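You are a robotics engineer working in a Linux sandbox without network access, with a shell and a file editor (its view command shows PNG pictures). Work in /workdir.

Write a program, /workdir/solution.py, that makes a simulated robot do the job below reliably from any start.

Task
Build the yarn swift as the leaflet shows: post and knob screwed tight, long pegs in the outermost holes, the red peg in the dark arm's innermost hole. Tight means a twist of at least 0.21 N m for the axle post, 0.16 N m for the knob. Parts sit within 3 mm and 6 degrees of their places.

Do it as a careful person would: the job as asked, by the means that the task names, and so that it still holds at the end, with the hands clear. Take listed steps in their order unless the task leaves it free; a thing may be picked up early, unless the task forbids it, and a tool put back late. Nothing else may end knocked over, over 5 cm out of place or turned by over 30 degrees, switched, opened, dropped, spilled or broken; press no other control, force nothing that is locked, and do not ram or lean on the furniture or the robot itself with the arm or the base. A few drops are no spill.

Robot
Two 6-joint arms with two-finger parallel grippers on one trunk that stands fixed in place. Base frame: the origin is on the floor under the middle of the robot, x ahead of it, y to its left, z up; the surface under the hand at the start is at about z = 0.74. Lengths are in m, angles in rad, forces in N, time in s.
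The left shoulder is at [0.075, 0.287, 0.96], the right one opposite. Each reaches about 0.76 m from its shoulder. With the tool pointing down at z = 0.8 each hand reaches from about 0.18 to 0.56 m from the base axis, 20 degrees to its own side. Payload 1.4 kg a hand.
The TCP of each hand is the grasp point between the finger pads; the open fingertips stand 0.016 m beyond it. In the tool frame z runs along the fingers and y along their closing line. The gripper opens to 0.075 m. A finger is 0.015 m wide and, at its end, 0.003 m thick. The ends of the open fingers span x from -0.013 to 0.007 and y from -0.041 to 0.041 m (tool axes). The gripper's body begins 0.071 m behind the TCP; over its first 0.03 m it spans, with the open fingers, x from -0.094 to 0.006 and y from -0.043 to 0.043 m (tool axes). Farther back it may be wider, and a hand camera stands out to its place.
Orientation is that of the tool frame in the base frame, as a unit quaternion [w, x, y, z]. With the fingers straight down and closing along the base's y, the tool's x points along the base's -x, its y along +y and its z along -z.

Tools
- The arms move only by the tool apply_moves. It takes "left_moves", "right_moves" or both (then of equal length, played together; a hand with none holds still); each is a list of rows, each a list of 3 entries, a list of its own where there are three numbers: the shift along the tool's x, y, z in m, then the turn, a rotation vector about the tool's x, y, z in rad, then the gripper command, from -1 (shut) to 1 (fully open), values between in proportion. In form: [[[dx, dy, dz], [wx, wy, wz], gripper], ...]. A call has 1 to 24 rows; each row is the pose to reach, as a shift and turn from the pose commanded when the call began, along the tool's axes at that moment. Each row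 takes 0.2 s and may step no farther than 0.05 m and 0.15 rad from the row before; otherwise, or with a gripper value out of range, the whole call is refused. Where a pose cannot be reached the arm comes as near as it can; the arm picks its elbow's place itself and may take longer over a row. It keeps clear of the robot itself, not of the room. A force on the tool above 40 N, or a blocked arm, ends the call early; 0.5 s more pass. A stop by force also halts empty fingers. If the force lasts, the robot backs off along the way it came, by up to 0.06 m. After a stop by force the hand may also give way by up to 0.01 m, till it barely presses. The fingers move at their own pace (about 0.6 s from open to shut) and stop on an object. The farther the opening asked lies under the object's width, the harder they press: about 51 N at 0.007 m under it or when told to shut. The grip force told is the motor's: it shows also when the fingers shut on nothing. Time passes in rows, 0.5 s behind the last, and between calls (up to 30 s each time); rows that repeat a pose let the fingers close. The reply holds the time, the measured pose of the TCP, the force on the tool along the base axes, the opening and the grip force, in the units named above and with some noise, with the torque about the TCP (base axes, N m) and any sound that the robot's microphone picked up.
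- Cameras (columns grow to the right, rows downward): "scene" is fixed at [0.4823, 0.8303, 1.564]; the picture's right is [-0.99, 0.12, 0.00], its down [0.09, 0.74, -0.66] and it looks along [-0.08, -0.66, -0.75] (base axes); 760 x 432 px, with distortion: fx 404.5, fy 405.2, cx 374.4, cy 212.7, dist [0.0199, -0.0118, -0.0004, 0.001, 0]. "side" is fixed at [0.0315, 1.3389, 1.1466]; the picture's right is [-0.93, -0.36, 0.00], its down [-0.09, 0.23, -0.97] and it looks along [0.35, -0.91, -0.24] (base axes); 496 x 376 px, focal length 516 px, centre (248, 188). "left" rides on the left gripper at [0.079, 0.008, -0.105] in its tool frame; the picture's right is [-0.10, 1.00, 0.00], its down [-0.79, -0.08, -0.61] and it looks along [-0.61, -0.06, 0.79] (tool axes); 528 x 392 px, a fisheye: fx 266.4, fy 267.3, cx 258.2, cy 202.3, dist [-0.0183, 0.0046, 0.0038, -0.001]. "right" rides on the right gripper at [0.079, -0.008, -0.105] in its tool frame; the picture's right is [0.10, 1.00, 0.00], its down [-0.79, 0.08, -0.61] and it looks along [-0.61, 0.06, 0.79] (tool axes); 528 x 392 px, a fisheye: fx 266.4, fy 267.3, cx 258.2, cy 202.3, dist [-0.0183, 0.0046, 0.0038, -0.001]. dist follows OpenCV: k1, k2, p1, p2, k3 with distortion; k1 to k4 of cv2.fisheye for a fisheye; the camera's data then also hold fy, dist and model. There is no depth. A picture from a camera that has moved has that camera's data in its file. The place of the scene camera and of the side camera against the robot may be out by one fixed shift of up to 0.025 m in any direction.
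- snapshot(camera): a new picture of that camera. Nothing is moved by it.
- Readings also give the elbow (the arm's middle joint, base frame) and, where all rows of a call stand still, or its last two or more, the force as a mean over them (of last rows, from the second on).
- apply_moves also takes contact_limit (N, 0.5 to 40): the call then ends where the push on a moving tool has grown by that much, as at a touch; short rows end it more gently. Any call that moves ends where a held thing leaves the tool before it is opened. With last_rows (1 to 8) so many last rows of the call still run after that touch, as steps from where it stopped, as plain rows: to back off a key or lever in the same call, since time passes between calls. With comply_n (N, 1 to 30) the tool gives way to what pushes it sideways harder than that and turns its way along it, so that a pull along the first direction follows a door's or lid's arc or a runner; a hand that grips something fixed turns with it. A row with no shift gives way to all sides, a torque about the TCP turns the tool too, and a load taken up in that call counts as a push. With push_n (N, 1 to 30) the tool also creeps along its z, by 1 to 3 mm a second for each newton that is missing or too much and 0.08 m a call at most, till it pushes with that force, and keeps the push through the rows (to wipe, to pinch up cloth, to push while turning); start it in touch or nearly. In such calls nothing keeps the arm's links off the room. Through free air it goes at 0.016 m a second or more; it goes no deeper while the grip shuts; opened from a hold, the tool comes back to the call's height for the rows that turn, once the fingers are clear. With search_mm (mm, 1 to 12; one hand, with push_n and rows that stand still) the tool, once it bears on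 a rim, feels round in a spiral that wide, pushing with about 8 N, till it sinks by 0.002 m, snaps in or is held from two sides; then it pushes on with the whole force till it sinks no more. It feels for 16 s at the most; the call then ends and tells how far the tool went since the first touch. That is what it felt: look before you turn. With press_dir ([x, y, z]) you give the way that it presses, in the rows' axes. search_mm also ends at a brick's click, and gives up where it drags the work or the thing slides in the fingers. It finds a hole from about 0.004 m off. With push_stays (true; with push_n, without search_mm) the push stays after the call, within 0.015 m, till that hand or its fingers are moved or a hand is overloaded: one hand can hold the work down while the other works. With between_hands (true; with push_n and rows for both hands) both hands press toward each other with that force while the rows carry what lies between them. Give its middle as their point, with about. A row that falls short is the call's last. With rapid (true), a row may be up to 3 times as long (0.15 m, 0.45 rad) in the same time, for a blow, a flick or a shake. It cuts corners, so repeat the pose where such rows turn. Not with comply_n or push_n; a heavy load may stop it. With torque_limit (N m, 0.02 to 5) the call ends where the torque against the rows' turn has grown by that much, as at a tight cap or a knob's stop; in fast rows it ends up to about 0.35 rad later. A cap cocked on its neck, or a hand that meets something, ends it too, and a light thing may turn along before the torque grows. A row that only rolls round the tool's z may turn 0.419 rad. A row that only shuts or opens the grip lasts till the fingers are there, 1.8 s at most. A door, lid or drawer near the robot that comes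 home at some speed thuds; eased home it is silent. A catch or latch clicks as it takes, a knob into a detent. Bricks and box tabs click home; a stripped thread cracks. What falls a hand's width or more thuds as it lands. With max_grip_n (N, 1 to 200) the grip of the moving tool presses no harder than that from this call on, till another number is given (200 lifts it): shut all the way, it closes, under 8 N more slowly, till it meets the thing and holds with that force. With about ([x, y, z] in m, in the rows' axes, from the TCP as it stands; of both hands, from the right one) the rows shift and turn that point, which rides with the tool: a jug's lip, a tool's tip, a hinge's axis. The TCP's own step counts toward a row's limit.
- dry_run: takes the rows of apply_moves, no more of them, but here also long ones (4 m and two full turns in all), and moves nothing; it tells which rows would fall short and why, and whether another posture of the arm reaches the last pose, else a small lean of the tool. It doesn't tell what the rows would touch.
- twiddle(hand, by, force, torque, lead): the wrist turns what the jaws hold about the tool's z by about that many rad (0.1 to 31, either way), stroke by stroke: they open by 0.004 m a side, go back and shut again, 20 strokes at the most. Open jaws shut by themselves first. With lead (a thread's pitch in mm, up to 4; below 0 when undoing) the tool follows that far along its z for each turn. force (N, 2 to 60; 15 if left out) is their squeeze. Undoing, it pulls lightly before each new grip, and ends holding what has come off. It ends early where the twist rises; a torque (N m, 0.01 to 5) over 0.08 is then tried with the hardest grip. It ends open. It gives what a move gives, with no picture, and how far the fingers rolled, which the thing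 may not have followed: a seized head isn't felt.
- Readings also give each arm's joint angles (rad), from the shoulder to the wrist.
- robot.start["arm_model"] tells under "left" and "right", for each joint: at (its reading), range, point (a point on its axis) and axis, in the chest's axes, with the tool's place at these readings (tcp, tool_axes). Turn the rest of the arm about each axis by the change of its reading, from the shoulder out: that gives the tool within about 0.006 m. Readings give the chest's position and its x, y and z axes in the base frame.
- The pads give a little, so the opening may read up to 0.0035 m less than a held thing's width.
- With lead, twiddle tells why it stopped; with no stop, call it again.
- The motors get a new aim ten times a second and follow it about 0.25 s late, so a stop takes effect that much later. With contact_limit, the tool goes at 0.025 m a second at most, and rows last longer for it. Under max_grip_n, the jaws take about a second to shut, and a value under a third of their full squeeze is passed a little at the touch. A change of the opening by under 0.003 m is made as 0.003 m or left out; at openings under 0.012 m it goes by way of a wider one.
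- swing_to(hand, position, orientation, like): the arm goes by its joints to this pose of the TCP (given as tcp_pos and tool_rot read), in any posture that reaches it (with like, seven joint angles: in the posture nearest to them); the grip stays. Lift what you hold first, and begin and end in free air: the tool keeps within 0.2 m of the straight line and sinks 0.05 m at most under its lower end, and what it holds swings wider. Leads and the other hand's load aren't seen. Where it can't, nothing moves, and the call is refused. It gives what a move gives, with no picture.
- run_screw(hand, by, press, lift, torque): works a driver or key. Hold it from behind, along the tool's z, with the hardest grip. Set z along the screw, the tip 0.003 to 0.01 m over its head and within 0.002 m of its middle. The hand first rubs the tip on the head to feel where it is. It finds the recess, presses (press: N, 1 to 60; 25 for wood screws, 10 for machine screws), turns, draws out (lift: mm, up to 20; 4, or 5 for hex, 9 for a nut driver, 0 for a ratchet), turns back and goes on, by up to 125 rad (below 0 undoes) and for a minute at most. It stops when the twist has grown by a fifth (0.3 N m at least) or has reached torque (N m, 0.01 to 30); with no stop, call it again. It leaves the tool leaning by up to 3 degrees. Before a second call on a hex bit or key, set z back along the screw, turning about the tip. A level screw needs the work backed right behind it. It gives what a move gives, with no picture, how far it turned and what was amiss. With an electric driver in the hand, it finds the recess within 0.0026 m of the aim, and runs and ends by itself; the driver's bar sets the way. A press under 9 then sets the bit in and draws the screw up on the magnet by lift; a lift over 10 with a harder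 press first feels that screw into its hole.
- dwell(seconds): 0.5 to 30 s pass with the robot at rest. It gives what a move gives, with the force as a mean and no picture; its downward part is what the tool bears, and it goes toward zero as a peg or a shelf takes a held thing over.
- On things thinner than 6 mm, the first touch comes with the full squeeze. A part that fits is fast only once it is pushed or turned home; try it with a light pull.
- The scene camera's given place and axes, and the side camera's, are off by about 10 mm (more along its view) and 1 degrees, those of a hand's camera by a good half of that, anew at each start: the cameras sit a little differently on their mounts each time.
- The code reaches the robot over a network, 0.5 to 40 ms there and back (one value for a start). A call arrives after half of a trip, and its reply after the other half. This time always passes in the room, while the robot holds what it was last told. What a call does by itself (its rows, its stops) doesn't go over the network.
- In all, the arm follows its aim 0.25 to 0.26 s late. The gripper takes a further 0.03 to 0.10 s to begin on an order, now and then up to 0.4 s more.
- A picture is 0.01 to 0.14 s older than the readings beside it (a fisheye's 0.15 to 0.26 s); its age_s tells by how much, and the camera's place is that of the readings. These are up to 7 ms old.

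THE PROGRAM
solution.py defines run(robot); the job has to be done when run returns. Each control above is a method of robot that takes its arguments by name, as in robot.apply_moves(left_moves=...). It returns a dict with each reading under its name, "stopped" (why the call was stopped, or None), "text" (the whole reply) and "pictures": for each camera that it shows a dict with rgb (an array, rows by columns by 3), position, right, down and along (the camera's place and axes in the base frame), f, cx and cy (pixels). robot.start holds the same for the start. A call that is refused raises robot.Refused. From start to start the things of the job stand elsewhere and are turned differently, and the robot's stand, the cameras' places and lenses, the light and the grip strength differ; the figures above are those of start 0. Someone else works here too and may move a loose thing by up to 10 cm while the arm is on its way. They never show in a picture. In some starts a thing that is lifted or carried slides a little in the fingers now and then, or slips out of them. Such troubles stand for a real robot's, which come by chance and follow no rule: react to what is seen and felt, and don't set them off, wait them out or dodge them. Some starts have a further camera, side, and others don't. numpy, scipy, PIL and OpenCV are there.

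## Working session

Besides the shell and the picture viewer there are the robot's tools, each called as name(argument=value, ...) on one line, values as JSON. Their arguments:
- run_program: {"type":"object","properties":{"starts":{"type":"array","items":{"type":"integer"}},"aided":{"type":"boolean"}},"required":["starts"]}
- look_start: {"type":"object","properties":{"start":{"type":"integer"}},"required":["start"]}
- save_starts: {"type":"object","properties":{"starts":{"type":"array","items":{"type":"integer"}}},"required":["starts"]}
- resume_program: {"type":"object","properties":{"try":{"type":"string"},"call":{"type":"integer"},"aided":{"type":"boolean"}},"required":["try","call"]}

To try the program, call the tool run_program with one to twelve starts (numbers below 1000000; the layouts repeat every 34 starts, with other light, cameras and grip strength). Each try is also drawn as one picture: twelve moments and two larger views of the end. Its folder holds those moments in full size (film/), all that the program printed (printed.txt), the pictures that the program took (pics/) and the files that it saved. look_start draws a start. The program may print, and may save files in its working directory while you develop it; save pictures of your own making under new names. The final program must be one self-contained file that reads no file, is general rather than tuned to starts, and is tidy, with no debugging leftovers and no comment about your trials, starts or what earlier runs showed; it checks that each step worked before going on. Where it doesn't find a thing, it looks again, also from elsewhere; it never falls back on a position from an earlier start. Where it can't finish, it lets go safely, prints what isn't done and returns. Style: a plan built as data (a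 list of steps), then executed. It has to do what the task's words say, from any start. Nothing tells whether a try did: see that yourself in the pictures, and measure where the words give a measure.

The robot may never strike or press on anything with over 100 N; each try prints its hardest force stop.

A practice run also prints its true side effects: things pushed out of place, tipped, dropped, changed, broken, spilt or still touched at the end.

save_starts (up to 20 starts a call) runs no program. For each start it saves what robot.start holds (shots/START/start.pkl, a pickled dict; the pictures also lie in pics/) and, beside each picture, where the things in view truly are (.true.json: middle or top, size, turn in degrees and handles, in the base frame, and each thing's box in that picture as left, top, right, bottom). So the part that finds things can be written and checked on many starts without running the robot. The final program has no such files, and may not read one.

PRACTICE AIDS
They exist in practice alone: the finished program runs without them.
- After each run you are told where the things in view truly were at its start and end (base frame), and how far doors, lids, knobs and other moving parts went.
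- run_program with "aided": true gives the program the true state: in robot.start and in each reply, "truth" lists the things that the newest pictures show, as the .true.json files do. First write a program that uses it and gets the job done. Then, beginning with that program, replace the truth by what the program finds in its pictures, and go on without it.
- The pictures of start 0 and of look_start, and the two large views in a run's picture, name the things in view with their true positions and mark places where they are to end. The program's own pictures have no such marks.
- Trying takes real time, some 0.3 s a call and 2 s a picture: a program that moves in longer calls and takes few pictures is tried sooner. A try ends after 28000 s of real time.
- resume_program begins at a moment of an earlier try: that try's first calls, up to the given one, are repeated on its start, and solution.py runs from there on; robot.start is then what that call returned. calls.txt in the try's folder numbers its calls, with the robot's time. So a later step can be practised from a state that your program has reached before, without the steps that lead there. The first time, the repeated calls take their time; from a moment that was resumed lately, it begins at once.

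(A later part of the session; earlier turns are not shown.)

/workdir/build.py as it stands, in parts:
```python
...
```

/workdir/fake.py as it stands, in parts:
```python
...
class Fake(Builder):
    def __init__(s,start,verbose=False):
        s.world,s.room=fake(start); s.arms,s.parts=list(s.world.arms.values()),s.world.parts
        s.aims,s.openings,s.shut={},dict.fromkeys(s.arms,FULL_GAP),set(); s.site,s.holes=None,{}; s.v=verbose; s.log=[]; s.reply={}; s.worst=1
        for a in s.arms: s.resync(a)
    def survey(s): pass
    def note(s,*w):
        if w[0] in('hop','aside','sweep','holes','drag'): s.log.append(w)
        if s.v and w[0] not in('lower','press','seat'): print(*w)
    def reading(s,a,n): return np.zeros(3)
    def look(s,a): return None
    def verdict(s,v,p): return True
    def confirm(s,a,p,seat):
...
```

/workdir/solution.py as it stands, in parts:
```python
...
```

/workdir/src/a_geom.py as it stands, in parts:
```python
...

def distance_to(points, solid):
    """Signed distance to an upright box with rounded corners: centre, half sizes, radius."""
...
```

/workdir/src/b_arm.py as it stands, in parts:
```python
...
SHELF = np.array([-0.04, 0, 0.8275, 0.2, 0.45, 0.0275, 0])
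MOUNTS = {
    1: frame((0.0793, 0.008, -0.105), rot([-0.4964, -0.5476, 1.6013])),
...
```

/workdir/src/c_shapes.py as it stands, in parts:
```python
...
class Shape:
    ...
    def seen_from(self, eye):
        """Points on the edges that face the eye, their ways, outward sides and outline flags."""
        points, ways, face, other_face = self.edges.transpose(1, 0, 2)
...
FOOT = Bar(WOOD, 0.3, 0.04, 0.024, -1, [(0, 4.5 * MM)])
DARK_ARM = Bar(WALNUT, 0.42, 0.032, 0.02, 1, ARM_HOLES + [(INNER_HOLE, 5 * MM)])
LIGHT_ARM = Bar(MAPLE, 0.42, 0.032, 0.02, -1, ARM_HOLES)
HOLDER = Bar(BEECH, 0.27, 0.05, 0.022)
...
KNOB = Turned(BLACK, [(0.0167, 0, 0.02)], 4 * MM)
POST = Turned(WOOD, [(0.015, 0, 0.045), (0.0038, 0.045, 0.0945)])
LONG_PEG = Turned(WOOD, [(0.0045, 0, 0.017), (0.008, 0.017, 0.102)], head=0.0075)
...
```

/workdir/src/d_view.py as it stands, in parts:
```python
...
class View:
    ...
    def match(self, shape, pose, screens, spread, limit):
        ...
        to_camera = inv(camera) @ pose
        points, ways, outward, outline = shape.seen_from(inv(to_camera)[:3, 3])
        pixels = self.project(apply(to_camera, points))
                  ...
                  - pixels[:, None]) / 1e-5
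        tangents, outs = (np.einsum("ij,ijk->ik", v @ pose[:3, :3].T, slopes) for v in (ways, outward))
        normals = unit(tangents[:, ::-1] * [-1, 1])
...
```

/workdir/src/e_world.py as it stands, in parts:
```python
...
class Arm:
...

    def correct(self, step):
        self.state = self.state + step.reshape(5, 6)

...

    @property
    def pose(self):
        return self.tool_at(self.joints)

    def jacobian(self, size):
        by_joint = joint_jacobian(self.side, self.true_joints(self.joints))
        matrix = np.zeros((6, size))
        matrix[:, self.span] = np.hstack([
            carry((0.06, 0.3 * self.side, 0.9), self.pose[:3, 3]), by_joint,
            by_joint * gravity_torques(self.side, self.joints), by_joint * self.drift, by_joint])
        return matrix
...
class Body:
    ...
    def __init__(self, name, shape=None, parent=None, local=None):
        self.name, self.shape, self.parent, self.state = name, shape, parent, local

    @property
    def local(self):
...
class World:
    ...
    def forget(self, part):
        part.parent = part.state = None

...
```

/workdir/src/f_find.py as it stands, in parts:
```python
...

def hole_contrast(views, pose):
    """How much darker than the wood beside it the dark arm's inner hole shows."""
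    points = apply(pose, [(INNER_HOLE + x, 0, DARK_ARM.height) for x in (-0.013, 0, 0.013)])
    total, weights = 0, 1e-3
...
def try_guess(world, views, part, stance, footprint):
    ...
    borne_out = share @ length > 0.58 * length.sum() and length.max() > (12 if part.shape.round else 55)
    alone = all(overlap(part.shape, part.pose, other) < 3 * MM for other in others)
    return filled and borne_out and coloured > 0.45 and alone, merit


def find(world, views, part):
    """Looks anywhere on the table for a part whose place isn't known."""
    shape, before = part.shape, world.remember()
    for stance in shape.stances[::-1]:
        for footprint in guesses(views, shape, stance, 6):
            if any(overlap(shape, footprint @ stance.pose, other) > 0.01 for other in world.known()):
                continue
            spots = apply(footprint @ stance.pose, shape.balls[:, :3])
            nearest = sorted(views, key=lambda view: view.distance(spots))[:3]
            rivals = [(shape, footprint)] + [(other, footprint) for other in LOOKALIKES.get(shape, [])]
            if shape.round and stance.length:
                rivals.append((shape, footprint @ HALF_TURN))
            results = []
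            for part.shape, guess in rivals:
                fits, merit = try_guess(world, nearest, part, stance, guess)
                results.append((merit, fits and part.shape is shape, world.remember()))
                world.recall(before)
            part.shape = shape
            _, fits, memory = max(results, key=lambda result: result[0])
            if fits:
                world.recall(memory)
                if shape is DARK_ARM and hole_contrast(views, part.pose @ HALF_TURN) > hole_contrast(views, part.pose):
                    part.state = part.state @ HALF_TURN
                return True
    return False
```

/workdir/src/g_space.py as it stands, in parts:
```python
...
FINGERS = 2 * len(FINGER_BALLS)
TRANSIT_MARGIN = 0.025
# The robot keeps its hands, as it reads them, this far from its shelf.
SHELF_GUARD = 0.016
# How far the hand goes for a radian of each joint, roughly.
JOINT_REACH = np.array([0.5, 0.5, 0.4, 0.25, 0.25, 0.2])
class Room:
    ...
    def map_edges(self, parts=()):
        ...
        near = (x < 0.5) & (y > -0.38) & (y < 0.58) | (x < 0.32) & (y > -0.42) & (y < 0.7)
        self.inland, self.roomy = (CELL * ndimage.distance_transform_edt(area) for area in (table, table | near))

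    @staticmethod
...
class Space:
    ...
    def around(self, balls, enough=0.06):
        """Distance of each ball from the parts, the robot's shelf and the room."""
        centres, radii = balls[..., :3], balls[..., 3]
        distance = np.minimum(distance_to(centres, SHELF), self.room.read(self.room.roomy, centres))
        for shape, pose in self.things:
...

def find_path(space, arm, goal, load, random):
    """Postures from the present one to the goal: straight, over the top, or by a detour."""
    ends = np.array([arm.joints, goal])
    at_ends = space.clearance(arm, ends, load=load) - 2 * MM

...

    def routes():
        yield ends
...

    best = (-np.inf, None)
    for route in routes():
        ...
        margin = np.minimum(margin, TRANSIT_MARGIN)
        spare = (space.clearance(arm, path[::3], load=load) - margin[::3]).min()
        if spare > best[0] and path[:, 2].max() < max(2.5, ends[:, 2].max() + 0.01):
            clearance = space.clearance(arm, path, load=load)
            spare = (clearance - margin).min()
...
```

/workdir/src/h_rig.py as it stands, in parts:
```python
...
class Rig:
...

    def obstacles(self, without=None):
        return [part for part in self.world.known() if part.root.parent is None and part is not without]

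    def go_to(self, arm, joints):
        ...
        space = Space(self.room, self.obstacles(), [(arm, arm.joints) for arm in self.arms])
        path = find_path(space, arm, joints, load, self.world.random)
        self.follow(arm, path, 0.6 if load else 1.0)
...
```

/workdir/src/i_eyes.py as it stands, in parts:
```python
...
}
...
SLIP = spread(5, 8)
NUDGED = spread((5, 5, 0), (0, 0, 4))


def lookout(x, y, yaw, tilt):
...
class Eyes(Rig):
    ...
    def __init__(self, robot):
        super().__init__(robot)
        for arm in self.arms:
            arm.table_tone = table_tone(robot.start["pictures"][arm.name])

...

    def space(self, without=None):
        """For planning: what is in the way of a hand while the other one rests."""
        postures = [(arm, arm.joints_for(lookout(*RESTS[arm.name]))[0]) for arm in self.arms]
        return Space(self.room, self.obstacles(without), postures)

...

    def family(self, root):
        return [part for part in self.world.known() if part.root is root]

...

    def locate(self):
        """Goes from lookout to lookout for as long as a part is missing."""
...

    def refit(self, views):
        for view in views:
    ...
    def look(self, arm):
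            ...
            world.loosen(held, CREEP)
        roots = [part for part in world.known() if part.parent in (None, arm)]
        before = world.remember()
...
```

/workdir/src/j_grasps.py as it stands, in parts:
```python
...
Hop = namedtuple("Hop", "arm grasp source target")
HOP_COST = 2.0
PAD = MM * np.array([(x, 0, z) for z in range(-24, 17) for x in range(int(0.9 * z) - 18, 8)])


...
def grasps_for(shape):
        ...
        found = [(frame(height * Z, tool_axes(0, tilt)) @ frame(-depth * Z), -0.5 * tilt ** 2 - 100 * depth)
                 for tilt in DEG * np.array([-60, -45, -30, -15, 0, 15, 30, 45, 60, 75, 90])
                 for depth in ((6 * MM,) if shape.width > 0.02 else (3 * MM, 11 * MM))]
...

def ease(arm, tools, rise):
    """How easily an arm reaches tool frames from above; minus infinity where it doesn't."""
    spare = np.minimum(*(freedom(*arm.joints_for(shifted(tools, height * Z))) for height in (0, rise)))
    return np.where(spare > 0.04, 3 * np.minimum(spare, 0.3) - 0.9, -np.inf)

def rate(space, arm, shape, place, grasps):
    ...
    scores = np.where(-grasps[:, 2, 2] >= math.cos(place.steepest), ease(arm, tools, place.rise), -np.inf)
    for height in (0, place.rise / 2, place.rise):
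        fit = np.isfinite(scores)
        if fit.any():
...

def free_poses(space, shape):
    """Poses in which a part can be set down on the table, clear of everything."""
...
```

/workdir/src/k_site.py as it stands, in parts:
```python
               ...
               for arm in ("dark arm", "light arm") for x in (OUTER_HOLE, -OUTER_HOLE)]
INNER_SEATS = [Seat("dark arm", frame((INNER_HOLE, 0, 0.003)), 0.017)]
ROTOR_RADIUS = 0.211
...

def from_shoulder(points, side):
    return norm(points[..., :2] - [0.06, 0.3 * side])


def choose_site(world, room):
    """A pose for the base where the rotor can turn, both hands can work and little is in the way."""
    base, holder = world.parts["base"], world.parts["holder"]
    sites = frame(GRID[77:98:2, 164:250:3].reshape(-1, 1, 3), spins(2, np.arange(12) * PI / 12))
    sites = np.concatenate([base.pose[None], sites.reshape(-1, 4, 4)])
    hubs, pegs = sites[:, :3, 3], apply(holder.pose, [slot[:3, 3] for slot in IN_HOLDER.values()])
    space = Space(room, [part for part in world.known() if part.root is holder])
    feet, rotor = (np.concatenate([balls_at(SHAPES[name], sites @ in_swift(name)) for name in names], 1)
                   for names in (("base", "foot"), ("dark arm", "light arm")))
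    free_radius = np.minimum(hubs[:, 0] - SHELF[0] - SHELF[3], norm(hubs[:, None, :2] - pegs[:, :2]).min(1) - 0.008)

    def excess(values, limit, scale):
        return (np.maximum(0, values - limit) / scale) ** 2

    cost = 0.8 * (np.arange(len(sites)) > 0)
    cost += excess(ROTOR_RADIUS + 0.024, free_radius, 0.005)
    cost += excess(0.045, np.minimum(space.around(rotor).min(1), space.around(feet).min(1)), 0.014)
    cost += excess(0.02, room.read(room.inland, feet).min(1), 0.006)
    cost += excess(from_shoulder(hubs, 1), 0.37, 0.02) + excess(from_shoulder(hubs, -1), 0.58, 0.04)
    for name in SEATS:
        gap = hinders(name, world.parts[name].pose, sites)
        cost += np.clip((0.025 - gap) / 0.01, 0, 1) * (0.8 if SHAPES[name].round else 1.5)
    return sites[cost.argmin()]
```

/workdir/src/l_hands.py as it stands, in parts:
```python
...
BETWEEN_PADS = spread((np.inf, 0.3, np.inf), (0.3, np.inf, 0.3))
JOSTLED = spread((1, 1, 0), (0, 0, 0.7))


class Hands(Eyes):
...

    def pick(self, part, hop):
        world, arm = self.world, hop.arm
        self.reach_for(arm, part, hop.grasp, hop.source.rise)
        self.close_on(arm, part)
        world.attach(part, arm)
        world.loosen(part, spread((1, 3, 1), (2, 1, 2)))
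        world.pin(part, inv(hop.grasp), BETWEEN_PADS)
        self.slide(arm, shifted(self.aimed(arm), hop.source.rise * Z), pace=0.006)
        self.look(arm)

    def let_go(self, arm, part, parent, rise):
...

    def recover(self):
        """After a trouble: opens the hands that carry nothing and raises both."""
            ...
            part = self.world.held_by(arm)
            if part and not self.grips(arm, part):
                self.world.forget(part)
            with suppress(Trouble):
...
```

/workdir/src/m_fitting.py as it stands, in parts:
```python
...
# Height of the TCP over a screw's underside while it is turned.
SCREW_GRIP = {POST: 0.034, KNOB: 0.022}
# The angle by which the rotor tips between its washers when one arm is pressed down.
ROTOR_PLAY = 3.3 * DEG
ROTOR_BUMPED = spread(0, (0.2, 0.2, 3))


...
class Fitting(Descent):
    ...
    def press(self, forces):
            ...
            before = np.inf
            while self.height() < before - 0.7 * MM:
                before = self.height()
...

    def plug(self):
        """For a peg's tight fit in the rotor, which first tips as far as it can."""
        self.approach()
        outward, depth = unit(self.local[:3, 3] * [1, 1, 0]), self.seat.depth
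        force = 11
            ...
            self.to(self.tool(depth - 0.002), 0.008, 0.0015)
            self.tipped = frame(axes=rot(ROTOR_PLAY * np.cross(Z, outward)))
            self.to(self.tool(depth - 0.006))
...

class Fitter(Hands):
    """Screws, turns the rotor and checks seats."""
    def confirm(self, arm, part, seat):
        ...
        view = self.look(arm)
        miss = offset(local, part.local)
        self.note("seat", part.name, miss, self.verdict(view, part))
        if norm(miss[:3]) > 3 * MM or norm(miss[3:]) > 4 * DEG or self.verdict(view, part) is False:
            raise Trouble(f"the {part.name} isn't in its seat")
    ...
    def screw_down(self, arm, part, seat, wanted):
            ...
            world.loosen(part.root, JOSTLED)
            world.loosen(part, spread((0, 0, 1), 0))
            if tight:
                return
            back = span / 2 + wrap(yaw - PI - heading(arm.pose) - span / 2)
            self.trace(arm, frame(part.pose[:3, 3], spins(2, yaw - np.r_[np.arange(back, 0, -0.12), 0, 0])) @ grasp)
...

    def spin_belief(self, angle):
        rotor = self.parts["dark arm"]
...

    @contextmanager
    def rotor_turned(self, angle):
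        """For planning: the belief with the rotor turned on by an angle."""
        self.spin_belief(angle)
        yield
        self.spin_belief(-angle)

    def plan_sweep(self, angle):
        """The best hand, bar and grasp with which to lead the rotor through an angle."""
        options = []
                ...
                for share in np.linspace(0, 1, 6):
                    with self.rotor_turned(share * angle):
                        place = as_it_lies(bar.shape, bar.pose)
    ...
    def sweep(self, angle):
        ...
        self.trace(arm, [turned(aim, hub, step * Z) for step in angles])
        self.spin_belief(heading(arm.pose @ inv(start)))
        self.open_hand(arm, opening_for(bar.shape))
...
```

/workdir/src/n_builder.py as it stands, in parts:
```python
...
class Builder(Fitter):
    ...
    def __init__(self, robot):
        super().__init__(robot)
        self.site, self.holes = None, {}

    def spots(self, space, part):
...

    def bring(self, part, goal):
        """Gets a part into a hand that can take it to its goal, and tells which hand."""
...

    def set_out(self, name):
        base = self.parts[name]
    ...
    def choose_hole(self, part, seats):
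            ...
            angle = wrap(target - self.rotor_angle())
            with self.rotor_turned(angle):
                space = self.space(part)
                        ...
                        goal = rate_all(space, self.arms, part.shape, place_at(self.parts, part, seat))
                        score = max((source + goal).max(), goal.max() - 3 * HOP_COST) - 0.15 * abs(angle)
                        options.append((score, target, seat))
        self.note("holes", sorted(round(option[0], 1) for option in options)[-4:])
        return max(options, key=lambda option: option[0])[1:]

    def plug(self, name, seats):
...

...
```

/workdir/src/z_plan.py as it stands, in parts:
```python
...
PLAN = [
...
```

```bash
cd /workdir && export OMP_NUM_THREADS=1 OPENBLAS_NUM_THREADS=1 && cp -r src bak/src_$(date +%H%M) && python3 build.py && cat > t12.py <<'E'
from fake import *
for s in (3,15,18,33):
    j=Fake(s); p=j.parts['post']; print(s,p.pose[:3,3],p.pose[:3,2],[ (t['centre'],t['yaw'],t['tilt'],t['foot_top_z']) for t in things(s) if t['name']=='axle post'])
    g,m=GRASPS[POST]; pl=as_it_lies(POST,p.pose); sp=j.space(p)
    for a in j.arms:
        tools=pl.poses[:,None]@g; e=ease(a,tools,pl.rise); print(a.name,np.isfinite(e).sum(1))
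        for T in tools[np.isfinite(e)]:
            q=a.joints_for(T[None])[0]; b=a.balls(q,.05)[0]; print('   ',T[:3,2],sp.clearance(a,q,.05,grazing=.015),(b[:,2]-b[:,3]-TABLE)[:FINGERS].min().round(4),sp.around(b[:-4]).min().round(4))
E
python3 t12.py
```

```text
3 [0.505 0.003 0.755] [ 0.707 -0.707  0.   ] [([0.538, -0.03, 0.755], -45.0, 90, [0.739, 0.77])]
left [0 0]
right [0 0]
15 [ 0.325 -0.359  0.755] [ 0.052 -0.999  0.   ] [([0.327, -0.406, 0.755], -87.0, 90, [0.739, 0.77])]
left [0 0]
right [0 5]
    [-0.045  0.865 -0.5  ] [-0.05] -0.0196 -0.05
    [-0.037  0.706 -0.707] [-0.045] 0.0041 -0.045
    [-0.026  0.499 -0.866] [-0.045] 0.0045 -0.045
    [-0.014  0.258 -0.966] [-0.035] 0.0042 -0.035
    [-0. -0. -1.] [0.] 0.0045 0.0
18 [0.296 0.143 0.755] [-0.358  0.934  0.   ] [([0.279, 0.187, 0.755], 111.0, 90, [0.739, 0.77])]
left [0 0]
right [0 0]
33 [ 0.254 -0.131  0.755] [-0.545  0.839  0.   ] [([0.228, -0.092, 0.755], 123.0, 90, [0.739, 0.77])]
left [3 0]
    [ 0.272 -0.419 -0.866] [-0.035] 0.0035 -0.0191
    [ 0.385 -0.593 -0.707] [-0.025] 0.0038 -0.0088
    [ 0.472 -0.726 -0.5  ] [-0.028] 0.0048 -0.014
right [0 5]
    [ 0.472 -0.726 -0.5  ] [-0.061] -0.0196 -0.0463
    [ 0.385 -0.593 -0.707] [-0.07] 0.0041 -0.0515
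    [ 0.272 -0.419 -0.866] [-0.043] 0.0045 -0.0285
    [ 0.141 -0.217 -0.966] [-0.033] 0.0042 -0.0167
    [ 0.  0. -1.] [-0.021] 0.0045 -0.0051
```

View /workdir/start0/pics/000_scene.png

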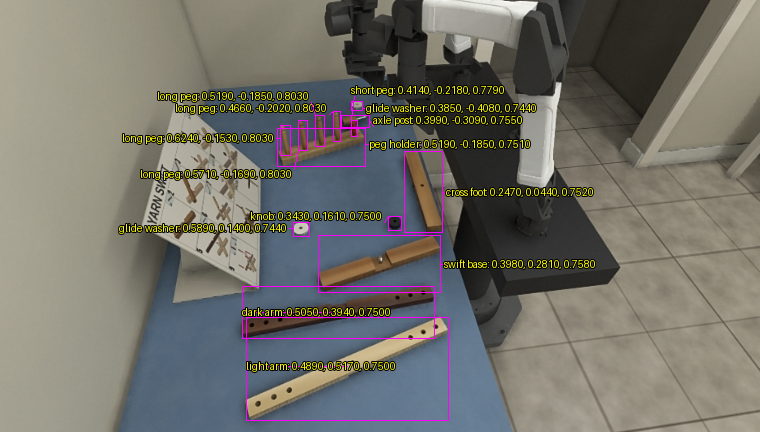

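```bash
cd /workdir && export OMP_NUM_THREADS=1 OPENBLAS_NUM_THREADS=1 && python3 - <<'E'
from dev import *
print([(s,[round(x,2) for x in t['centre'][:2]],t['yaw']) for s in range(34) for t in things(s) if t['name']=='leaflet'])
L=pickle.load(open('runs/023_start4/log.pkl','rb'))
for i,(n,k,e) in enumerate(L[:56]):
    if e.get('stopped') or 'reach' in e.get('text',''): print(i,e['stopped'],e['text'][:300],e['right_tcp_pos'],e['right_joint angles'],e['left_tcp_pos'])
E
```

```text
[(9, [0.71, 0.3], -90.0), (14, [0.65, 0.23], -105.0), (17, [0.76, 0.25], -90.0), (22, [0.72, 0.09], -94.0), (29, [0.76, 0.12], -87.0)]
24 None time_s: 58.4
left_tcp_pos: [0.2352, 0.4519, 0.999]
left_tool_rot: [-0.038, -0.348, 0.937, 0.008]
left_contact_force: [0.0, 0.1, 0.8]
left_moment: [-0.03, -0.03, -0.04]
left_finger_gap: 0.075
left_gripper_force: 0.0
left_joint angles: [-0.689, 0.075, 0.0, 1.686, 1.447, 1.611, 0.023]
left_elbow: [0.09 [0.0399, -0.0272, 0.9217] [1.536, 0.244, 0.0, 1.803, 1.171, 1.518, 0.49] [0.2352, 0.4519, 0.999]
```

```bash
cd /workdir && export OMP_NUM_THREADS=1 OPENBLAS_NUM_THREADS=1 && cat > ed.py <<'E'
def sub(f,a,b,n=1):
    p='/workdir/src/'+f; s=open(p).read(); assert s.count(a)==n,(f,s.count(a),a); open(p,'w').write(s.replace(a,b))
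def between(f,a,b,new):
    """replaces from the start of a up to (not including) b"""
    p='/workdir/src/'+f; s=open(p).read(); assert s.count(a)==1,(f,s.count(a),a); i=s.index(a); j=s.index(b,i+1) if b else len(s); open(p,'w').write(s[:i]+new+s[j:])
E
python3 - <<'E'
from ed import *
sub('b_arm.py',"MOUNTS = {","MAST = np.array([-0.05, 0, 1.3, 0.11, 0.11, 0.6, 0])\nMOUNTS = {")
sub('c_shapes.py',"1, ARM_HOLES + [(INNER_HOLE, 5 * MM)])","1, ARM_HOLES)")
sub('c_shapes.py',"(0.0038, 0.045, 0.0945)])","(0.004, 0.045, 0.082), (0.003, 0.082, 0.0945)])")
# world
sub('e_world.py','''    def correct(self, step):
        if self.state is not None:''','''    @property
    def mover(self):
        """The part with which this one moves: its root, or the dark arm that turns on the post."""
        return self if self.root is self or self.shape is DARK_ARM else self.parent.mover

    def rides_on(self, other):
        return self is other or self.root is not self and self.parent.rides_on(other)

    def correct(self, step):
        if self.state is not None:''')
sub('e_world.py','''    def correct(self, step):
        for member in self.members:''','''    @contextmanager
    def supposing(self, part, local):
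        """For planning: the belief with a part at another pose in its parent."""
        state, part.state = part.state, local
        yield
        part.state = state

    def correct(self, step):
        for member in self.members:''')
# find
between('f_find.py','def find(world, views, part):',None,'''def find(world, views, part):
    """Looks anywhere on the table for a part whose place isn't known."""
    shape, before = part.shape, world.remember()
    for stance in shape.stances[::-1]:
        for footprint in guesses(views, shape, stance, 6):
            middle = apply(footprint, np.mean(stance.heights) * Z)
            if any(distance_to(apply(inv(other.pose), middle), other.shape.bounds) < 0 for other in world.known()):
                continue
            spots = apply(footprint @ stance.pose, shape.balls[:, :3])
            nearest = sorted(views, key=lambda view: view.distance(spots))[:3]
            rivals = [(shape, footprint)] + [(other, footprint) for other in LOOKALIKES.get(shape, [])]
            if shape.round and stance.length:
                rivals.append((shape, footprint @ HALF_TURN))
            results = []
            for part.shape, guess in rivals:
                fits, merit = try_guess(world, nearest, part, stance, guess)
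                results.append((merit, fits and part.shape is shape, world.remember()))
                world.recall(before)
            part.shape = shape
            _, fits, memory = max(results, key=lambda result: result[0])
            if fits:
                world.recall(memory)
                return True
    return False
''')
sub('f_find.py','''    alone = all(overlap(part.shape, part.pose, other) < 3 * MM for other in others)
    return filled and borne_out and coloured > 0.45 and alone, merit''','''    if any(overlap(part.shape, part.pose, other) > 3 * MM for other in others):
        return False, -np.inf
    return filled and borne_out and coloured > 0.45, merit''')
sub('f_find.py','''def hole_contrast(views, pose):
    """How much darker than the wood beside it the dark arm's inner hole shows."""
    points = apply(pose, [(INNER_HOLE + x, 0, DARK_ARM.height) for x in (-0.013, 0, 0.013)])''','''def hole_contrast(views, pose):
    """How much a spot on top of an arm, given by a peg's seat, differs from the wood beside it."""
    points = apply(pose, [(x, 0, 0.017) for x in (-0.013, 0, 0.013)])''')
# space
sub('g_space.py',"TRANSIT_MARGIN = 0.025\n","TRANSIT_MARGIN = 0.025\n# How far the leaflet leans back, at least, for its height.\nLEAFLET_SLOPE = 0.4\n")
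sub('g_space.py','''        self.inland, self.roomy = (CELL * ndimage.distance_transform_edt(area) for area in (table, table | near))
''','''        hull = cv2.convexHull(cv2.findNonZero(np.uint8(table | near)))
        self.inland, self.to_leaflet, self.to_wall = (
            CELL * ndimage.distance_transform_edt(area)
            for area in (table, table | near, cv2.fillPoly(np.uint8(0 * near), [hull], 1)))

    def around(self, points):
        foot = points - LEAFLET_SLOPE * np.clip(points[..., 2:] - TABLE, 0, 0.3) * X
        return np.minimum(self.read(self.to_wall, points), self.read(self.to_leaflet, foot))
''')
sub('g_space.py','''        distance = np.minimum(distance_to(centres, SHELF), self.room.read(self.room.roomy, centres))''','''        distance = np.min([distance_to(centres, SHELF), distance_to(centres, MAST), self.room.around(centres)], 0)''')
sub('g_space.py','''parts, the robot's shelf and the room''','''parts, the robot's trunk and the room''')
between('g_space.py','    def routes():','    best = (-np.inf, None)','''    def detour(scatter):
        tops = raised(random.uniform(0, 0.16, 2))
        middle = tops[0] + random.uniform(0, 1, 6) * (tops[1] - tops[0])
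        middle += random.normal(0, scatter, 6) * [1, 0.7, 0.7, 0.3, 0.2, 2]
        return np.array([ends[0], tops[0], np.clip(middle, LOWEST + 0.03, HIGHEST - 0.03), tops[1], ends[1]])

    def routes():
        yield ends
        for height in (0.03, 0.06, 0.1, 0.14):
            yield np.insert(ends, 1, raised([height, height]), 0)
        yield from sorted(map(detour, np.linspace(0.1, 0.6, 200)),
                          key=lambda route: norm(np.diff(route, axis=0) * JOINT_REACH).sum())

''')
# eyes
sub('i_eyes.py','''NUDGED = spread((5, 5, 0), (0, 0, 4))
''','''NUDGED = spread((5, 5, 0), (0, 0, 4))
ROTOR_BUMPED = spread(0, (0.2, 0.2, 3))
''')
sub('m_fitting.py',"ROTOR_BUMPED = spread(0, (0.2, 0.2, 3))\n","")
sub('i_eyes.py','''        super().__init__(robot)
''','''        super().__init__(robot)
        self.sought = []
''')
sub('i_eyes.py','''    def family(self, root):
        return [part for part in self.world.known() if part.root is root]''','''    def family(self, bearer):
        return [part for part in self.world.known() if part.rides_on(bearer)]''')
between('i_eyes.py','    def locate(self):','    def refit','''    def look_from_afar(self, spot):
        """Yields pictures from all lookouts, those near a spot first; never twice from one place."""
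        stations = [(arm, lookout(*pose)) for arm in self.arms for pose in LOOKOUTS[arm.name]]
        stations.sort(key=lambda station: norm(apply(station[1], (-0.18, 0, 0.24)) - spot))
        for arm, pose in stations:
            with suppress(Trouble):
                self.rest(self.world.other(arm))
                self.go(arm, nudge(pose, self.world.random.uniform(-1, 1, 6) * spread((20, 30, 0), (0, 0, 8))))
                yield self.look(arm)

    def locate(self, *needed):
        """Looks for the parts that are needed or have newly gone missing."""
        def wanted():
            return [part for part in self.missing() if part in needed or part not in self.sought]

        views = []
        for view in self.look_from_afar(wanted()[0].root.last_seen[:3, 3]) if wanted() else ():
            views.append(view)
            self.find_missing(views)
            if not wanted():
                break
        self.sought = self.missing()
        for part in wanted():
            raise Trouble(f"the {part.name} isn't to be seen")

''')
between('i_eyes.py','        roots = [part for part in world.known()',None,'''        parts, before = [part for part in world.known() if part.root.parent in (None, arm)], world.remember()
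        world.fit(view, parts)
        doubted = [part.mover for part in parts
                   if (part is part.mover or not part.shape.round) and self.verdict(view, part) is False]
        astray = [part for part in parts if part in doubted]
        if astray:
            world.recall(before)
            world.fit(view, [part for part in parts if part.mover not in astray])
        for mover in astray:
            if mover.root.state is not None:
                self.follow_up(view, mover)
        return view

    def follow_up(self, view, mover):
        """Tries poses near by for a part that doesn't show as expected; forgets it if it is gone."""
        world, parts = self.world, [part for part in self.world.known() if part.mover is mover]
        believed, bare = world.remember(), coverage(view, mover, BLUE)[0] > 0.3

        def edges():
            return sum(evidence(world, view, part) for part in parts)

        def colours():
            return sum(colour_at(view, part.shape.colour, apply(part.pose, part.shape.balls[:, :3])).sum()
                       for part in parts)

        def scan(moves, measure):
            def measured(local):
                with world.supposing(mover, local):
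                    return measure()
            mover.state = max(mover.local @ moves, key=measured)

        world.fit(view, parts)
        unmoved, merit = world.remember(), edges()
        world.recall(believed)
        if mover is mover.root:
            world.loosen(mover, SLIP if mover.parent else NUDGED)
        else:
            scan(frame(axes=spins(2, DEG * outward(3, 20))), colours)
            world.loosen(mover, ROTOR_BUMPED)
        world.fit(view, parts)
        if mover is mover.root and not mover.shape.round:
            scan(frame(np.outer(outward(1.5 * MM, 20), X)), edges)
            world.loosen(mover, JOSTLED)
            world.fit(view, parts)
        if edges() < merit + 4:
            world.recall(unmoved)
        if bare and mover.parent is None and not self.verdict(view, mover):
            world.recall(believed)
            world.forget(mover)
''')
sub('i_eyes.py','''NUDGED = spread''','''JOSTLED = spread((1, 1, 0), (0, 0, 0.7))
NUDGED = spread''')
sub('l_hands.py',"JOSTLED = spread((1, 1, 0), (0, 0, 0.7))\n","")
sub('a_geom.py','''def distance_to(points''','''def outward(step, count):
    """Multiples of a step on both sides of zero, the smallest first."""
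    return step * np.array(sorted(range(-count, count + 1), key=abs))


def distance_to(points''')
sub('m_fitting.py','''        outward, depth = unit(self.local[:3, 3] * [1, 1, 0]), self.seat.depth''','''        radial, depth = unit(self.local[:3, 3] * [1, 1, 0]), self.seat.depth''')
sub('m_fitting.py',"np.cross(Z, outward)","np.cross(Z, radial)")
sub('c_shapes.py','their ways, outward sides','their ways, outer sides')
sub('d_view.py','points, ways, outward, outline','points, ways, sides, outline',3)
sub('d_view.py','(ways, outward))','(ways, sides))')
sub('e_world.py','''        self.name, self.shape, self.parent, self.state = name, shape, parent, local
''','''        self.name, self.shape, self.parent, self.state = name, shape, parent, local
        self.last_seen = frame((0.45, 0, TABLE))
''')
sub('e_world.py','''        part.parent = part.state = None''','''        if part.root.state is not None:
            part.last_seen = part.pose
        part.parent = part.state = None''')
# grasps
sub('j_grasps.py','DEG * np.array([-60, -45, -30, -15, 0, 15, 30, 45, 60, 75, 90])','DEG * np.arange(-120, 121, 15)')
sub('j_grasps.py','''    for height in (0, place.rise / 2, place.rise):
        fit''','''    lifted = balls_at(shape, shifted(place.poses[0], place.rise * Z))
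    if (distance_to(lifted[:, :3], SHELF) - lifted[:, 3]).min() < 0.008:
        scores[:] = -np.inf
    for height in (0, place.rise / 2, place.rise):
        fit''')
sub('k_site.py','''INNER_SEATS = [Seat("dark arm", frame((INNER_HOLE, 0, 0.003)), 0.017)]''','''INNER_SEATS = [Seat("dark arm", frame((x, 0, 0.003)), 0.017) for x in (INNER_HOLE, -INNER_HOLE)]''')
sub('k_site.py','''    free_radius = np.minimum(hubs[:, 0] - SHELF[0] - SHELF[3], norm(hubs[:, None, :2] - pegs[:, :2]).min(1) - 0.008)''','''    free_radius = np.min([hubs[:, 0] - SHELF[0] - SHELF[3], room.around(hubs + 0.077 * Z),
                          norm(hubs[:, None, :2] - pegs[:, :2]).min(1) - 0.008], 0)''')
sub('k_site.py','''    for name in SEATS:
        gap = hinders(name, world.parts[name].pose, sites)
        cost += np.clip((0.025 - gap) / 0.01, 0, 1) * (0.8 if SHAPES[name].round else 1.5)''','''    for part in world.known():
        if part.name in SEATS:
            gap = hinders(part.name, part.pose, sites)
            cost += np.clip((0.025 - gap) / 0.01, 0, 1) * (0.8 if part.shape.round else 1.5)''')
E
grep -n "outward" src/*.py
```

```text
src/a_geom.py:133:def outward(step, count):
src/i_eyes.py:166:            scan(frame(axes=spins(2, DEG * outward(3, 20))), colours)
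src/i_eyes.py:170:            scan(frame(np.outer(outward(1.5 * MM, 20), X)), edges)
```

```bash
cd /workdir && export OMP_NUM_THREADS=1 OPENBLAS_NUM_THREADS=1 && python3 - <<'E'
from ed import *
sub('f_find.py','''            spots = apply(footprint @ stance.pose, shape.balls[:, :3])
''','''            if footprint[:3, 0] @ part.last_seen[:3, 0] < 0:
                footprint = footprint @ HALF_TURN
            spots = apply(footprint @ stance.pose, shape.balls[:, :3])
''')
sub('h_rig.py','''    def obstacles(self, without=None):
        return [part for part in self.world.known() if part.root.parent is None and part is not without]''','''    def obstacles(self, *without):
        return [part for part in self.world.known() if part.root.parent is None and part not in without]''')
sub('i_eyes.py','def space(self, without=None)','def space(self, *without)')
sub('i_eyes.py','self.obstacles(without)','self.obstacles(*without)')
sub('h_rig.py','''        path = find_path(space, arm, joints, load, self.world.random)''','''        gap = arm.gap if arm in self.shut else self.openings[arm]
        path = find_path(space, arm, joints, gap, load, self.world.random)''')
sub('g_space.py','def find_path(space, arm, goal, load, random)','def find_path(space, arm, goal, gap, load, random)')
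sub('g_space.py','(arm, ends, load=load)','(arm, ends, gap, load)')
sub('g_space.py','(arm, path[::3], load=load)','(arm, path[::3], gap, load)')
sub('g_space.py','(arm, path, load=load)','(arm, path, gap, load)')
sub('j_grasps.py','''def free_poses(space, shape):''','''def from_shoulder(points, side):
    return norm(points[..., :2] - [0.06, 0.3 * side])


def awkwardness(part):
    """How far a part lies from where the hands work well."""
    centres = apply(part.pose, part.shape.balls[:, :3])
    far = min(from_shoulder(centres.mean(0), side) for side in SIDES.values())
    return max(0, far - 0.45) + 2 * max(0, 0.22 - centres[:, 0].min())


def touches(arm, part):
    """Tool frames that set the shut fingertips on top of a part, and how much each is liked."""
    balls = balls_at(part.shape, part.pose)
    tops = balls[:, :3] + balls[:, 3:] * Z
    if part.shape.round and lean(part.pose) < PI / 4:
        tops = apply(part.pose, [(x, 0, part.shape.height) for x in (-0.008, 0, 0.008)])
    out = tops - [0.06, 0.3 * arm.side, 0]
    tilts, rolls = np.meshgrid(DEG * np.array([0, 25, 40, 50, 56, 62, 68]), np.arange(-2, 3) * PI / 4)
    axes = tool_axes(np.arctan2(out[:, 1:2], out[:, :1]), tilts.ravel(), rolls.ravel())
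    tools = frame(tops[:, None] + 3 * MM * Z - axes @ FINGERTIP, axes)
    merits = 100 * tops[:, 2:] - 0.2 * tilts.ravel() ** 2 - 0.1 * np.abs(rolls.ravel())
    return tools.reshape(-1, 4, 4), merits.ravel()


def free_poses(space, shape):''')
sub('j_grasps.py','HOP_COST = 2.0\n','HOP_COST = 2.0\nFINGERTIP = MM * np.array([1, 0, 13.5])\n')
sub('j_grasps.py','''def ease(arm, tools, rise):''','''def ease(arm, tools, rise, least=0.04):''')
sub('j_grasps.py','spare > 0.04, 3','spare > least, 3')
sub('k_site.py','''def from_shoulder(points, side):
    return norm(points[..., :2] - [0.06, 0.3 * side])


''','')
sub('l_hands.py','''    def recover(self):''','''    def plan_drag(self, part, length):
        """The hand, its frame and the shift that drag a part, or its holder, to a better place."""
        root, crowded, free = part.root, self.space(), self.space(*self.family(part.root))

        def worth(shift):
            with self.world.supposing(root, shifted(root.pose, shift)):
                scores = rate_all(self.space(part), self.arms, part.shape, as_it_lies(part.shape, part.pose))
                return max(scores.max(), -4) - 20 * awkwardness(part)

        def room_left(shift):
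            balls = balls_at(root.shape, shifted(root.pose, np.outer([0.25, 0.5, 0.75, 1], shift)))
            return min(free.around(balls).min(), self.room.read(self.room.inland, balls).min() - 0.015)

        shifts = np.concatenate([share * length * spins(2, np.arange(16) * PI / 8)[..., 0] for share in (0.5, 1)])
        enough, now = min(0.006, room_left(np.zeros(3)) - MM), worth(np.zeros(3))
        options = [(worth(shift), shift) for shift in shifts if room_left(shift) > enough]
        for value, shift in sorted(options, key=lambda option: -option[0]):
            best = -np.inf, None, None
            for arm in self.arms if value > now + 0.2 else ():
                tools, scores = touches(arm, root)
                scores -= 3 * norm(tools[:, :3, 3] - part.pose[:3, 3])
                for space, stage in ((crowded, 0 * shift), (free, shift / 2), (free, shift)):
                    scores += ease(arm, shifted(tools, stage), 0.03, 0.01) / 2
                    tools, scores = tools[np.isfinite(scores)], scores[np.isfinite(scores)]
                    if len(tools):
                        joints = arm.joints_for(shifted(tools, stage + 0.012 * Z))[0]
                        clearance = space.clearance(arm, joints, 0.0)
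                        scores += np.where(clearance > 0.008, 100 * np.minimum(clearance, 0.012), -np.inf)
                if len(tools) and scores.max() > best[0]:
                    best = scores.max(), arm, tools[scores.argmax()]
            if best[1]:
                return best[1], inv(root.pose) @ best[2], shift
        raise Trouble(f"no hand can get at the {part.name}")

    def drag(self, part, length):
        """Slides a part that can't be picked up where it lies, with the fingertips on its top."""
        root = part.root
        arm, touch, shift = self.plan_drag(part, length)
        self.note("drag", root.name, arm.name, touch[:3, 3], lean(root.pose @ touch), shift)
        self.rest(self.world.other(arm))
        self.openings[arm] = 0.004
        self.shut_hand(arm)
        self.go(arm, shifted(root.pose @ touch, 0.03 * Z))
        self.look(arm)
        if root.state is None:
            raise Trouble(f"the {root.name} has moved")
        tool, descent = root.pose @ touch, Descent(self, arm)
        descent.through_air(shifted(tool, 0.012 * Z))
        tool = nudge(tool, -descent.lag)
        self.slide(arm, tool, arm.bearing_down(tool, 7), pace=0.004)
        self.note("down", offset(root.pose @ touch, arm.pose), self.reading(arm, "contact_force"))
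        self.trace(arm, arm.bearing_down(shifted(tool, strung(0 * shift, shift, 0.004)), 7))
        self.note("dragged", offset(root.pose @ touch, arm.pose), self.reading(arm, "contact_force"))
        self.lift(arm, 0.04, pace=0.006)
        self.open_hand(arm)
        self.world.forget(root)
        self.locate(root)
        self.note("now", root.pose[:3, 3] - root.last_seen[:3, 3])

    def recover(self):''')
sub('l_hands.py','''            if part and not self.grips(arm, part):
                self.world.forget(part)''','''            if part and not self.grips(arm, part):
                self.world.forget(part)''')

# fitting
sub('m_fitting.py','KNOB: 0.022','KNOB: 0.025')
sub('m_fitting.py','''            while self.height() < before - 0.7 * MM:''','''            while -0.006 < self.height() < before - 0.7 * MM:''')
between('m_fitting.py','    def plug(self):','class Fitter','''    def tip_rotor(self):
        self.tipped = frame(axes=rot(ROTOR_PLAY * np.cross(Z, unit(self.local[:3, 3] * [1, 1, 0]))))

    def enter(self):
        """For a peg's tight fit in the rotor, which first tips as far as it can."""
        self.approach()
        depth, force = self.seat.depth, 11
        while True:
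            self.to(self.tool(depth - 0.002), 0.008, 0.0015)
            self.tip_rotor()
            self.to(self.tool(depth - 0.006))
            self.press([force])
            if -0.006 < self.height() < depth - 0.006 and norm((self.part.pose - self.home())[:2, 3]) < 0.008:
                return
            self.tipped, force = frame(), min(force + 1, 16)
            self.to(self.tool(depth + 0.008))
            self.rig.world.loosen(self.parent.mover, ROTOR_BUMPED)
            self.look_again()
            self.through_air(self.tool(depth + 0.004))

    def press_home(self, forces):
        """Presses a peg that stands in its hole, and lets the rotor come level again."""
        self.tip_rotor()
        self.press(forces)
        self.tipped, self.aside = frame(), np.zeros(3)
        self.rig.slide(self.arm, self.tool(0.002), pace=0.003)
        self.rig.world.loosen(self.parent.mover, ROTOR_BUMPED)
        self.rig.world.loosen(self.parent.root, JOSTLED)


''')
sub('m_fitting.py','''        miss = offset(local, part.local)
''','''        miss = offset(local, part.local)
        miss[2] = max(miss[2], 0)
''')
sub('m_fitting.py','''            world.loosen(part, spread((0, 0, 1), 0))
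''','''            world.loosen(part, spread((0, 0, 1), 0))
            if part.shape is KNOB:
                world.loosen(self.parts["dark arm"], ROTOR_BUMPED / 2)
''')
between('m_fitting.py','    def spin_belief','    def plan_sweep','''    def rotor_turned(self, angle):
        """The dark arm's pose on the post if the rotor is turned on by an angle."""
        return frame(axes=spins(2, angle)) @ self.parts["dark arm"].local

    def supposing_turn(self, angle):
        return self.world.supposing(self.parts["dark arm"], self.rotor_turned(angle))

''')
sub('m_fitting.py','with self.rotor_turned(share * angle)','with self.supposing_turn(share * angle)')
sub('m_fitting.py','self.spin_belief(heading(arm.pose @ inv(start)))','bar.mover.state = self.rotor_turned(heading(arm.pose @ inv(start)))')
sub('l_hands.py','''    def pick(self, part, hop):
        world, arm = self.world, hop.arm
''','''    def grip(self, part, hop):
        world, arm = self.world, hop.arm
''')
sub('l_hands.py','''        self.slide(arm, shifted(self.aimed(arm), hop.source.rise * Z), pace=0.006)
        self.look(arm)
''','''
    def pick(self, part, hop):
        self.grip(part, hop)
        self.slide(hop.arm, shifted(self.aimed(hop.arm), hop.source.rise * Z), pace=0.006)
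        self.look(hop.arm)
''')

# builder
sub('n_builder.py','''        self.site, self.holes = None, {}
''','''        self.site, self.holder_home, self.holes = None, None, {}
        self.seats = {"outermost": OUTER_SEATS}
''')
between('n_builder.py','    def bring(self, part, goal):','    def set_out','''    def take_up(self, part, goal, direct=True):
        """Picks a part up for the next hop toward its goal, after dragging it if no hand can."""
        for _ in range(4):
            if hop := self.plan(part, goal, direct):
                self.note("hop", part.name, hop.arm.name, hop.grasp[:3, 3], lean(hop.grasp), hop.target.poses[0][:3, 3])
                self.pick(part, hop)
                return hop
            if part.parent is None:
                self.drag(part, 0.09)
            elif part.parent.shape is HOLDER and norm(part.parent.pose[:3, 3] - self.holder_home) < 0.015:
                self.drag(part, 0.028)
        raise Trouble(f"no hand can take the {part.name} there")

    def bring(self, part, goal):
        """Gets a part into a hand that can take it to its goal, and tells which hand."""
        for _ in range(6):
            if part.parent in self.arms and np.isfinite(self.ratings(part.parent, part, goal)).any():
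                return part.parent
            self.empty_hands()
            self.locate(part)
            hop = self.take_up(part, goal)
            if hop.target is not goal:
                self.put_down(hop.arm, part, hop.target)
        raise Trouble(f"the {part.name} doesn't stay in the hand as needed")

    def prepare(self, part):
        """Finds what is missing and takes loose parts off the site."""
        self.locate(part, self.parts["base"])
        if part.name != "base":
            self.site = self.parts["base"].pose
        for other in map(self.parts.get, SEATS):
            loose = other.parent is None and other.state is not None
            if loose and (other is not part or other.shape is FOOT) and hinders(other.name, other.pose, self.site) < 0.012:
                self.empty_hands()
                hop = self.take_up(other, self.goal_for(other), direct=False)
                self.put_down(hop.arm, other, hop.target)

    def lay_out(self):
        self.locate(self.parts["base"], self.parts["holder"])
        self.site, self.holder_home = choose_site(self.world, self.room), self.parts["holder"].pose[:3, 3]

''')
sub('n_builder.py','with self.rotor_turned(angle):','with self.supposing_turn(angle):')
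between('n_builder.py','    def plug(self, name, seats):','    def square_rotor','''    def find_inner_hole(self):
        """Tells on which side of the post the dark arm has its extra hole."""
        self.locate(self.parts["base"])
        arm, views = self.parts["dark arm"], []
        for view in self.look_from_afar(arm.pose[:3, 3]):
            views.append(view)
            self.refit(views)
            contrasts = [hole_contrast(views, arm.pose @ seat.local) for seat in INNER_SEATS]
            self.note("inner", np.array(contrasts))
            if len(views) > 1 and max(contrasts) > 0.1 + 2 * min(contrasts):
                self.seats["innermost"] = [INNER_SEATS[np.argmax(contrasts)]]
                return
        raise Trouble("the innermost hole isn't to be seen")

    def plug(self, name, kind):
        part = self.parts[name]
        self.prepare(part)
        if part.root is self.parts["base"]:
            seat = self.holes[name]
            hop = self.plan(part, place_at(self.parts, part, seat))
            if hop is None:
                raise Trouble(f"no hand can press the {name} again")
            self.grip(part, hop)
            fitting = Fitting(self, hop.arm, part, seat, self.parts[seat.parent].pose @ seat.local @ frame(axes=spins(2, heading(inv(self.parts[seat.parent].pose) @ part.pose))))
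            fitting.press_home([17, 20, 24])
        else:
            self.holes.pop(name, None)
            target, seat = self.choose_hole(part, self.seats[kind])
            if abs(wrap(target - self.rotor_angle())) > 10 * DEG:
                self.empty_hands()
                self.turn_rotor(target, 10 * DEG)
            self.holes[name] = seat
            fitting = self.fitting(part, seat)
            fitting.enter()
            fitting.press_home([14, 17, 20])
        self.let_go(fitting.arm, part, fitting.parent, 0.05)
        self.confirm(fitting.arm, part, seat)

''')
sub('n_builder.py','''                        score = max((source + goal).max(), goal.max() - 3 * HOP_COST) - 0.15 * abs(angle)
''','''                        score = max((source + goal).max(), goal.max() - 3 * HOP_COST) - 0.15 * abs(angle)
                        score -= 30 * max(0, 0.26 - (self.parts[seat.parent].pose @ seat.local)[0, 3])
''')
sub('z_plan.py','''    Step("find the parts", "look_around", ()),
''','''    Step("look over the table", "survey", ()),
    Step("choose where to build", "lay_out", ()),
''')
sub('z_plan.py','(name, OUTER_SEATS)','(name, "outermost")')
sub('z_plan.py','''    Step("press the red peg into the dark arm's innermost hole", "plug", ("red peg", INNER_SEATS)),''','''    Step("find the dark arm's innermost hole", "find_inner_hole", ()),
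    Step("press the red peg into it", "plug", ("red peg", "innermost")),''')
s=open('fake.py').read()
s=s.replace("s.site,s.holes=None,{};","s.site,s.holes,s.sought=None,{},[]; s.seats={'outermost':OUTER_SEATS};")
s=s.replace("    def survey(s): pass\n","""    def survey(s): pass
    def find_inner_hole(s): s.seats['innermost']=INNER_SEATS[:1]
    def plan_drag(s,p,l): s.pd=super().plan_drag(p,l); return s.pd
    def find_missing(s,views):
        for p in s.parts.values():
            if p.state is None: p.state=shifted(p.last_seen,s.pd[2])
""").replace("'lower','press','seat'","'lower','press','seat','down','dragged'")
open('fake.py','w').write(s)
E
python3 build.py && python3 fake.py 2>&1 | sort -n | cut -c1-230
```

```text
0 23s site [0.4  0.15] 120 hops 16 aside 0 drag 0 sweeps 4 span [3.9, 3.9] holes [-0.2, -0.4, -0.4, -0.5, -0.6] [] ok
1 14s site [0.39 0.15] 150 hops 15 aside 0 drag 0 sweeps 4 span [3.9, 3.9] holes [-0.0, -0.3, -0.3, -0.4, -0.4] [] ok
2 20s site [0.39 0.14] 30 hops 15 aside 0 drag 0 sweeps 4 span [3.9, 3.9] holes [-0.1, -0.4, -0.4, -0.4, -0.6] [] ok
3 21s site [0.41 0.17] 75 hops 17 aside 0 drag 0 sweeps 4 span [3.9, 3.9] holes [-0.0, -0.3, -0.3, -0.3, -0.7] [] ok
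4 15s site [0.41 0.17] 0 hops 15 aside 0 drag 0 sweeps 4 span [3.9, 3.9] holes [-0.0, -0.3, -0.3, -0.4, -0.4] [] ok
5 21s site [0.39 0.16] -150 hops 16 aside 0 drag 0 sweeps 4 span [3.9, 3.9] holes [-0.2, -0.4, -0.4, -0.4, -0.6] [] ok
6 16s site [0.4  0.14] -165 hops 16 aside 0 drag 1 sweeps 2 span [3.9, 3.9] holes [-0.1, -0.3, -0.4, -0.4, -0.4] [] ok
7 26s site [0.39 0.12] -135 hops 16 aside 0 drag 0 sweeps 2 span [3.9, 3.9] holes [-0.0, -0.2, -0.2, -0.3, -0.4] [] ok
8 24s site [0.39 0.18] -30 hops 16 aside 0 drag 0 sweeps 4 span [3.9, 3.9] holes [-0.0, -0.3, -0.4, -0.5, -0.4] [] ok
9 1s site [0.41 0.17] 150 hops 2 aside 0 drag 0 sweeps 0 span [] holes [] [] FAIL cross the foot over the base: no hand can get at the foot
10 15s site [0.4  0.17] 60 hops 14 aside 0 drag 0 sweeps 4 span [3.9, 3.9] holes [-0.0, -0.3, -0.3, -0.3, -0.6] [] ok
11 20s site [0.4  0.14] 60 hops 17 aside 0 drag 0 sweeps 4 span [3.9, 3.9] holes [-0.0, -0.2, -0.2, -0.2, -0.6] [] ok
12 19s site [0.4  0.17] -75 hops 15 aside 0 drag 0 sweeps 2 span [3.9, 3.9] holes [-0.1, -0.3, -0.4, -0.6, -0.4] [] ok
13 13s site [0.4  0.16] -150 hops 15 aside 0 drag 0 sweeps 4 span [3.9, 3.9] holes [-0.2, -0.4, -0.4, -0.5, -0.6] [] ok
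14 17s site [0.39 0.36] -135 hops 15 aside 0 drag 1 sweeps 2 span [3.9, 3.9] holes [-0.1, -0.1, -0.5, -0.5, -0.4] [] ok
15 23s site [0.4  0.16] 60 hops 16 aside 0 drag 0 sweeps 4 span [3.9, 3.9] holes [-0.0, -0.4, -0.4, -0.5, -0.6] [] ok
16 25s site [0.39 0.15] 45 hops 17 aside 0 drag 1 sweeps 4 span [3.9, 3.9] holes [-0.0, -0.3, -0.4, -0.5, -0.6] [] ok
17 22s site [0.4  0.18] 60 hops 17 aside 0 drag 0 sweeps 2 span [3.9, 3.9] holes [-0.0, -0.1, -0.3, -0.3, -0.3] [] ok
18 23s site [0.39 0.14] -150 hops 16 aside 0 drag 0 sweeps 4 span [3.9, 3.9] holes [-0.4, -0.4, -0.4, -0.4, -0.6] [] ok
19 14s site [0.39 0.15] -135 hops 16 aside 0 drag 0 sweeps 2 span [3.9, 3.9] holes [-0.1, -0.3, -0.3, -0.3, -0.4] [] ok
20 15s site [0.43 0.2 ] 0 hops 16 aside 0 drag 0 sweeps 2 span [3.7, 3.7] holes [-0.1, -0.3, -0.4, -0.5, -0.4] [] ok
21 24s site [0.4  0.13] -135 hops 17 aside 0 drag 1 sweeps 2 span [3.9, 3.9] holes [-0.0, -0.2, -0.3, -0.5, -0.4] [] ok
22 14s site [0.4  0.17] 60 hops 15 aside 0 drag 0 sweeps 4 span [3.9, 3.9] holes [-0.0, -0.3, -0.3, -0.3, -0.4] [] ok
23 20s site [0.39 0.15] -150 hops 16 aside 0 drag 0 sweeps 4 span [3.9, 3.9] holes [-0.2, -0.4, -0.4, -0.4, -0.6] [] ok
24 26s site [0.4  0.15] 150 hops 17 aside 0 drag 2 sweeps 2 span [3.9, 3.9] holes [-0.0, -0.1, -0.3, -0.3, -0.3] [] ok
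25 20s site [0.42 0.19] 90 hops 16 aside 0 drag 0 sweeps 4 span [3.9, 3.9] holes [-0.1, -0.4, -0.4, -0.5, -0.6] [] ok
26 14s site [0.41 0.17] -90 hops 15 aside 0 drag 0 sweeps 4 span [3.9, 3.9] holes [-0.1, -0.3, -0.3, -0.3, -0.6] [] ok
27 5s site [0.39 0.18] -150 hops 2 aside 0 drag 2 sweeps 0 span [] holes [] [] FAIL cross the foot over the base: no hand can get at the foot
28 20s site [0.39 0.15] 30 hops 16 aside 0 drag 1 sweeps 4 span [3.9, 3.9] holes [-0.2, -0.4, -0.4, -0.4, -0.5] [] ok
29 21s site [0.39 0.17] 30 hops 17 aside 0 drag 0 sweeps 2 span [3.9, 3.9] holes [-0.1, -0.1, -0.2, -0.5, -0.3] [] ok
30 18s site [0.39 0.14] -135 hops 15 aside 0 drag 0 sweeps 4 span [3.9, 3.9] holes [-0.1, -0.2, -0.3, -0.4, -0.6] [] ok
31 20s site [0.4 0.2] -150 hops 17 aside 0 drag 0 sweeps 2 span [3.9, 3.9] holes [-0.1, -0.3, -0.5, -0.6, -0.3] [] ok
32 14s site [0.39 0.15] -150 hops 16 aside 0 drag 0 sweeps 4 span [3.9, 3.9] holes [-0.3, -0.4, -0.4, -0.4, -0.7] [] ok
33 21s site [0.4  0.18] 165 hops 15 aside 0 drag 0 sweeps 4 span [3.9, 3.9] holes [-0.0, -0.3, -0.3, -0.3, -0.6] [] ok
```

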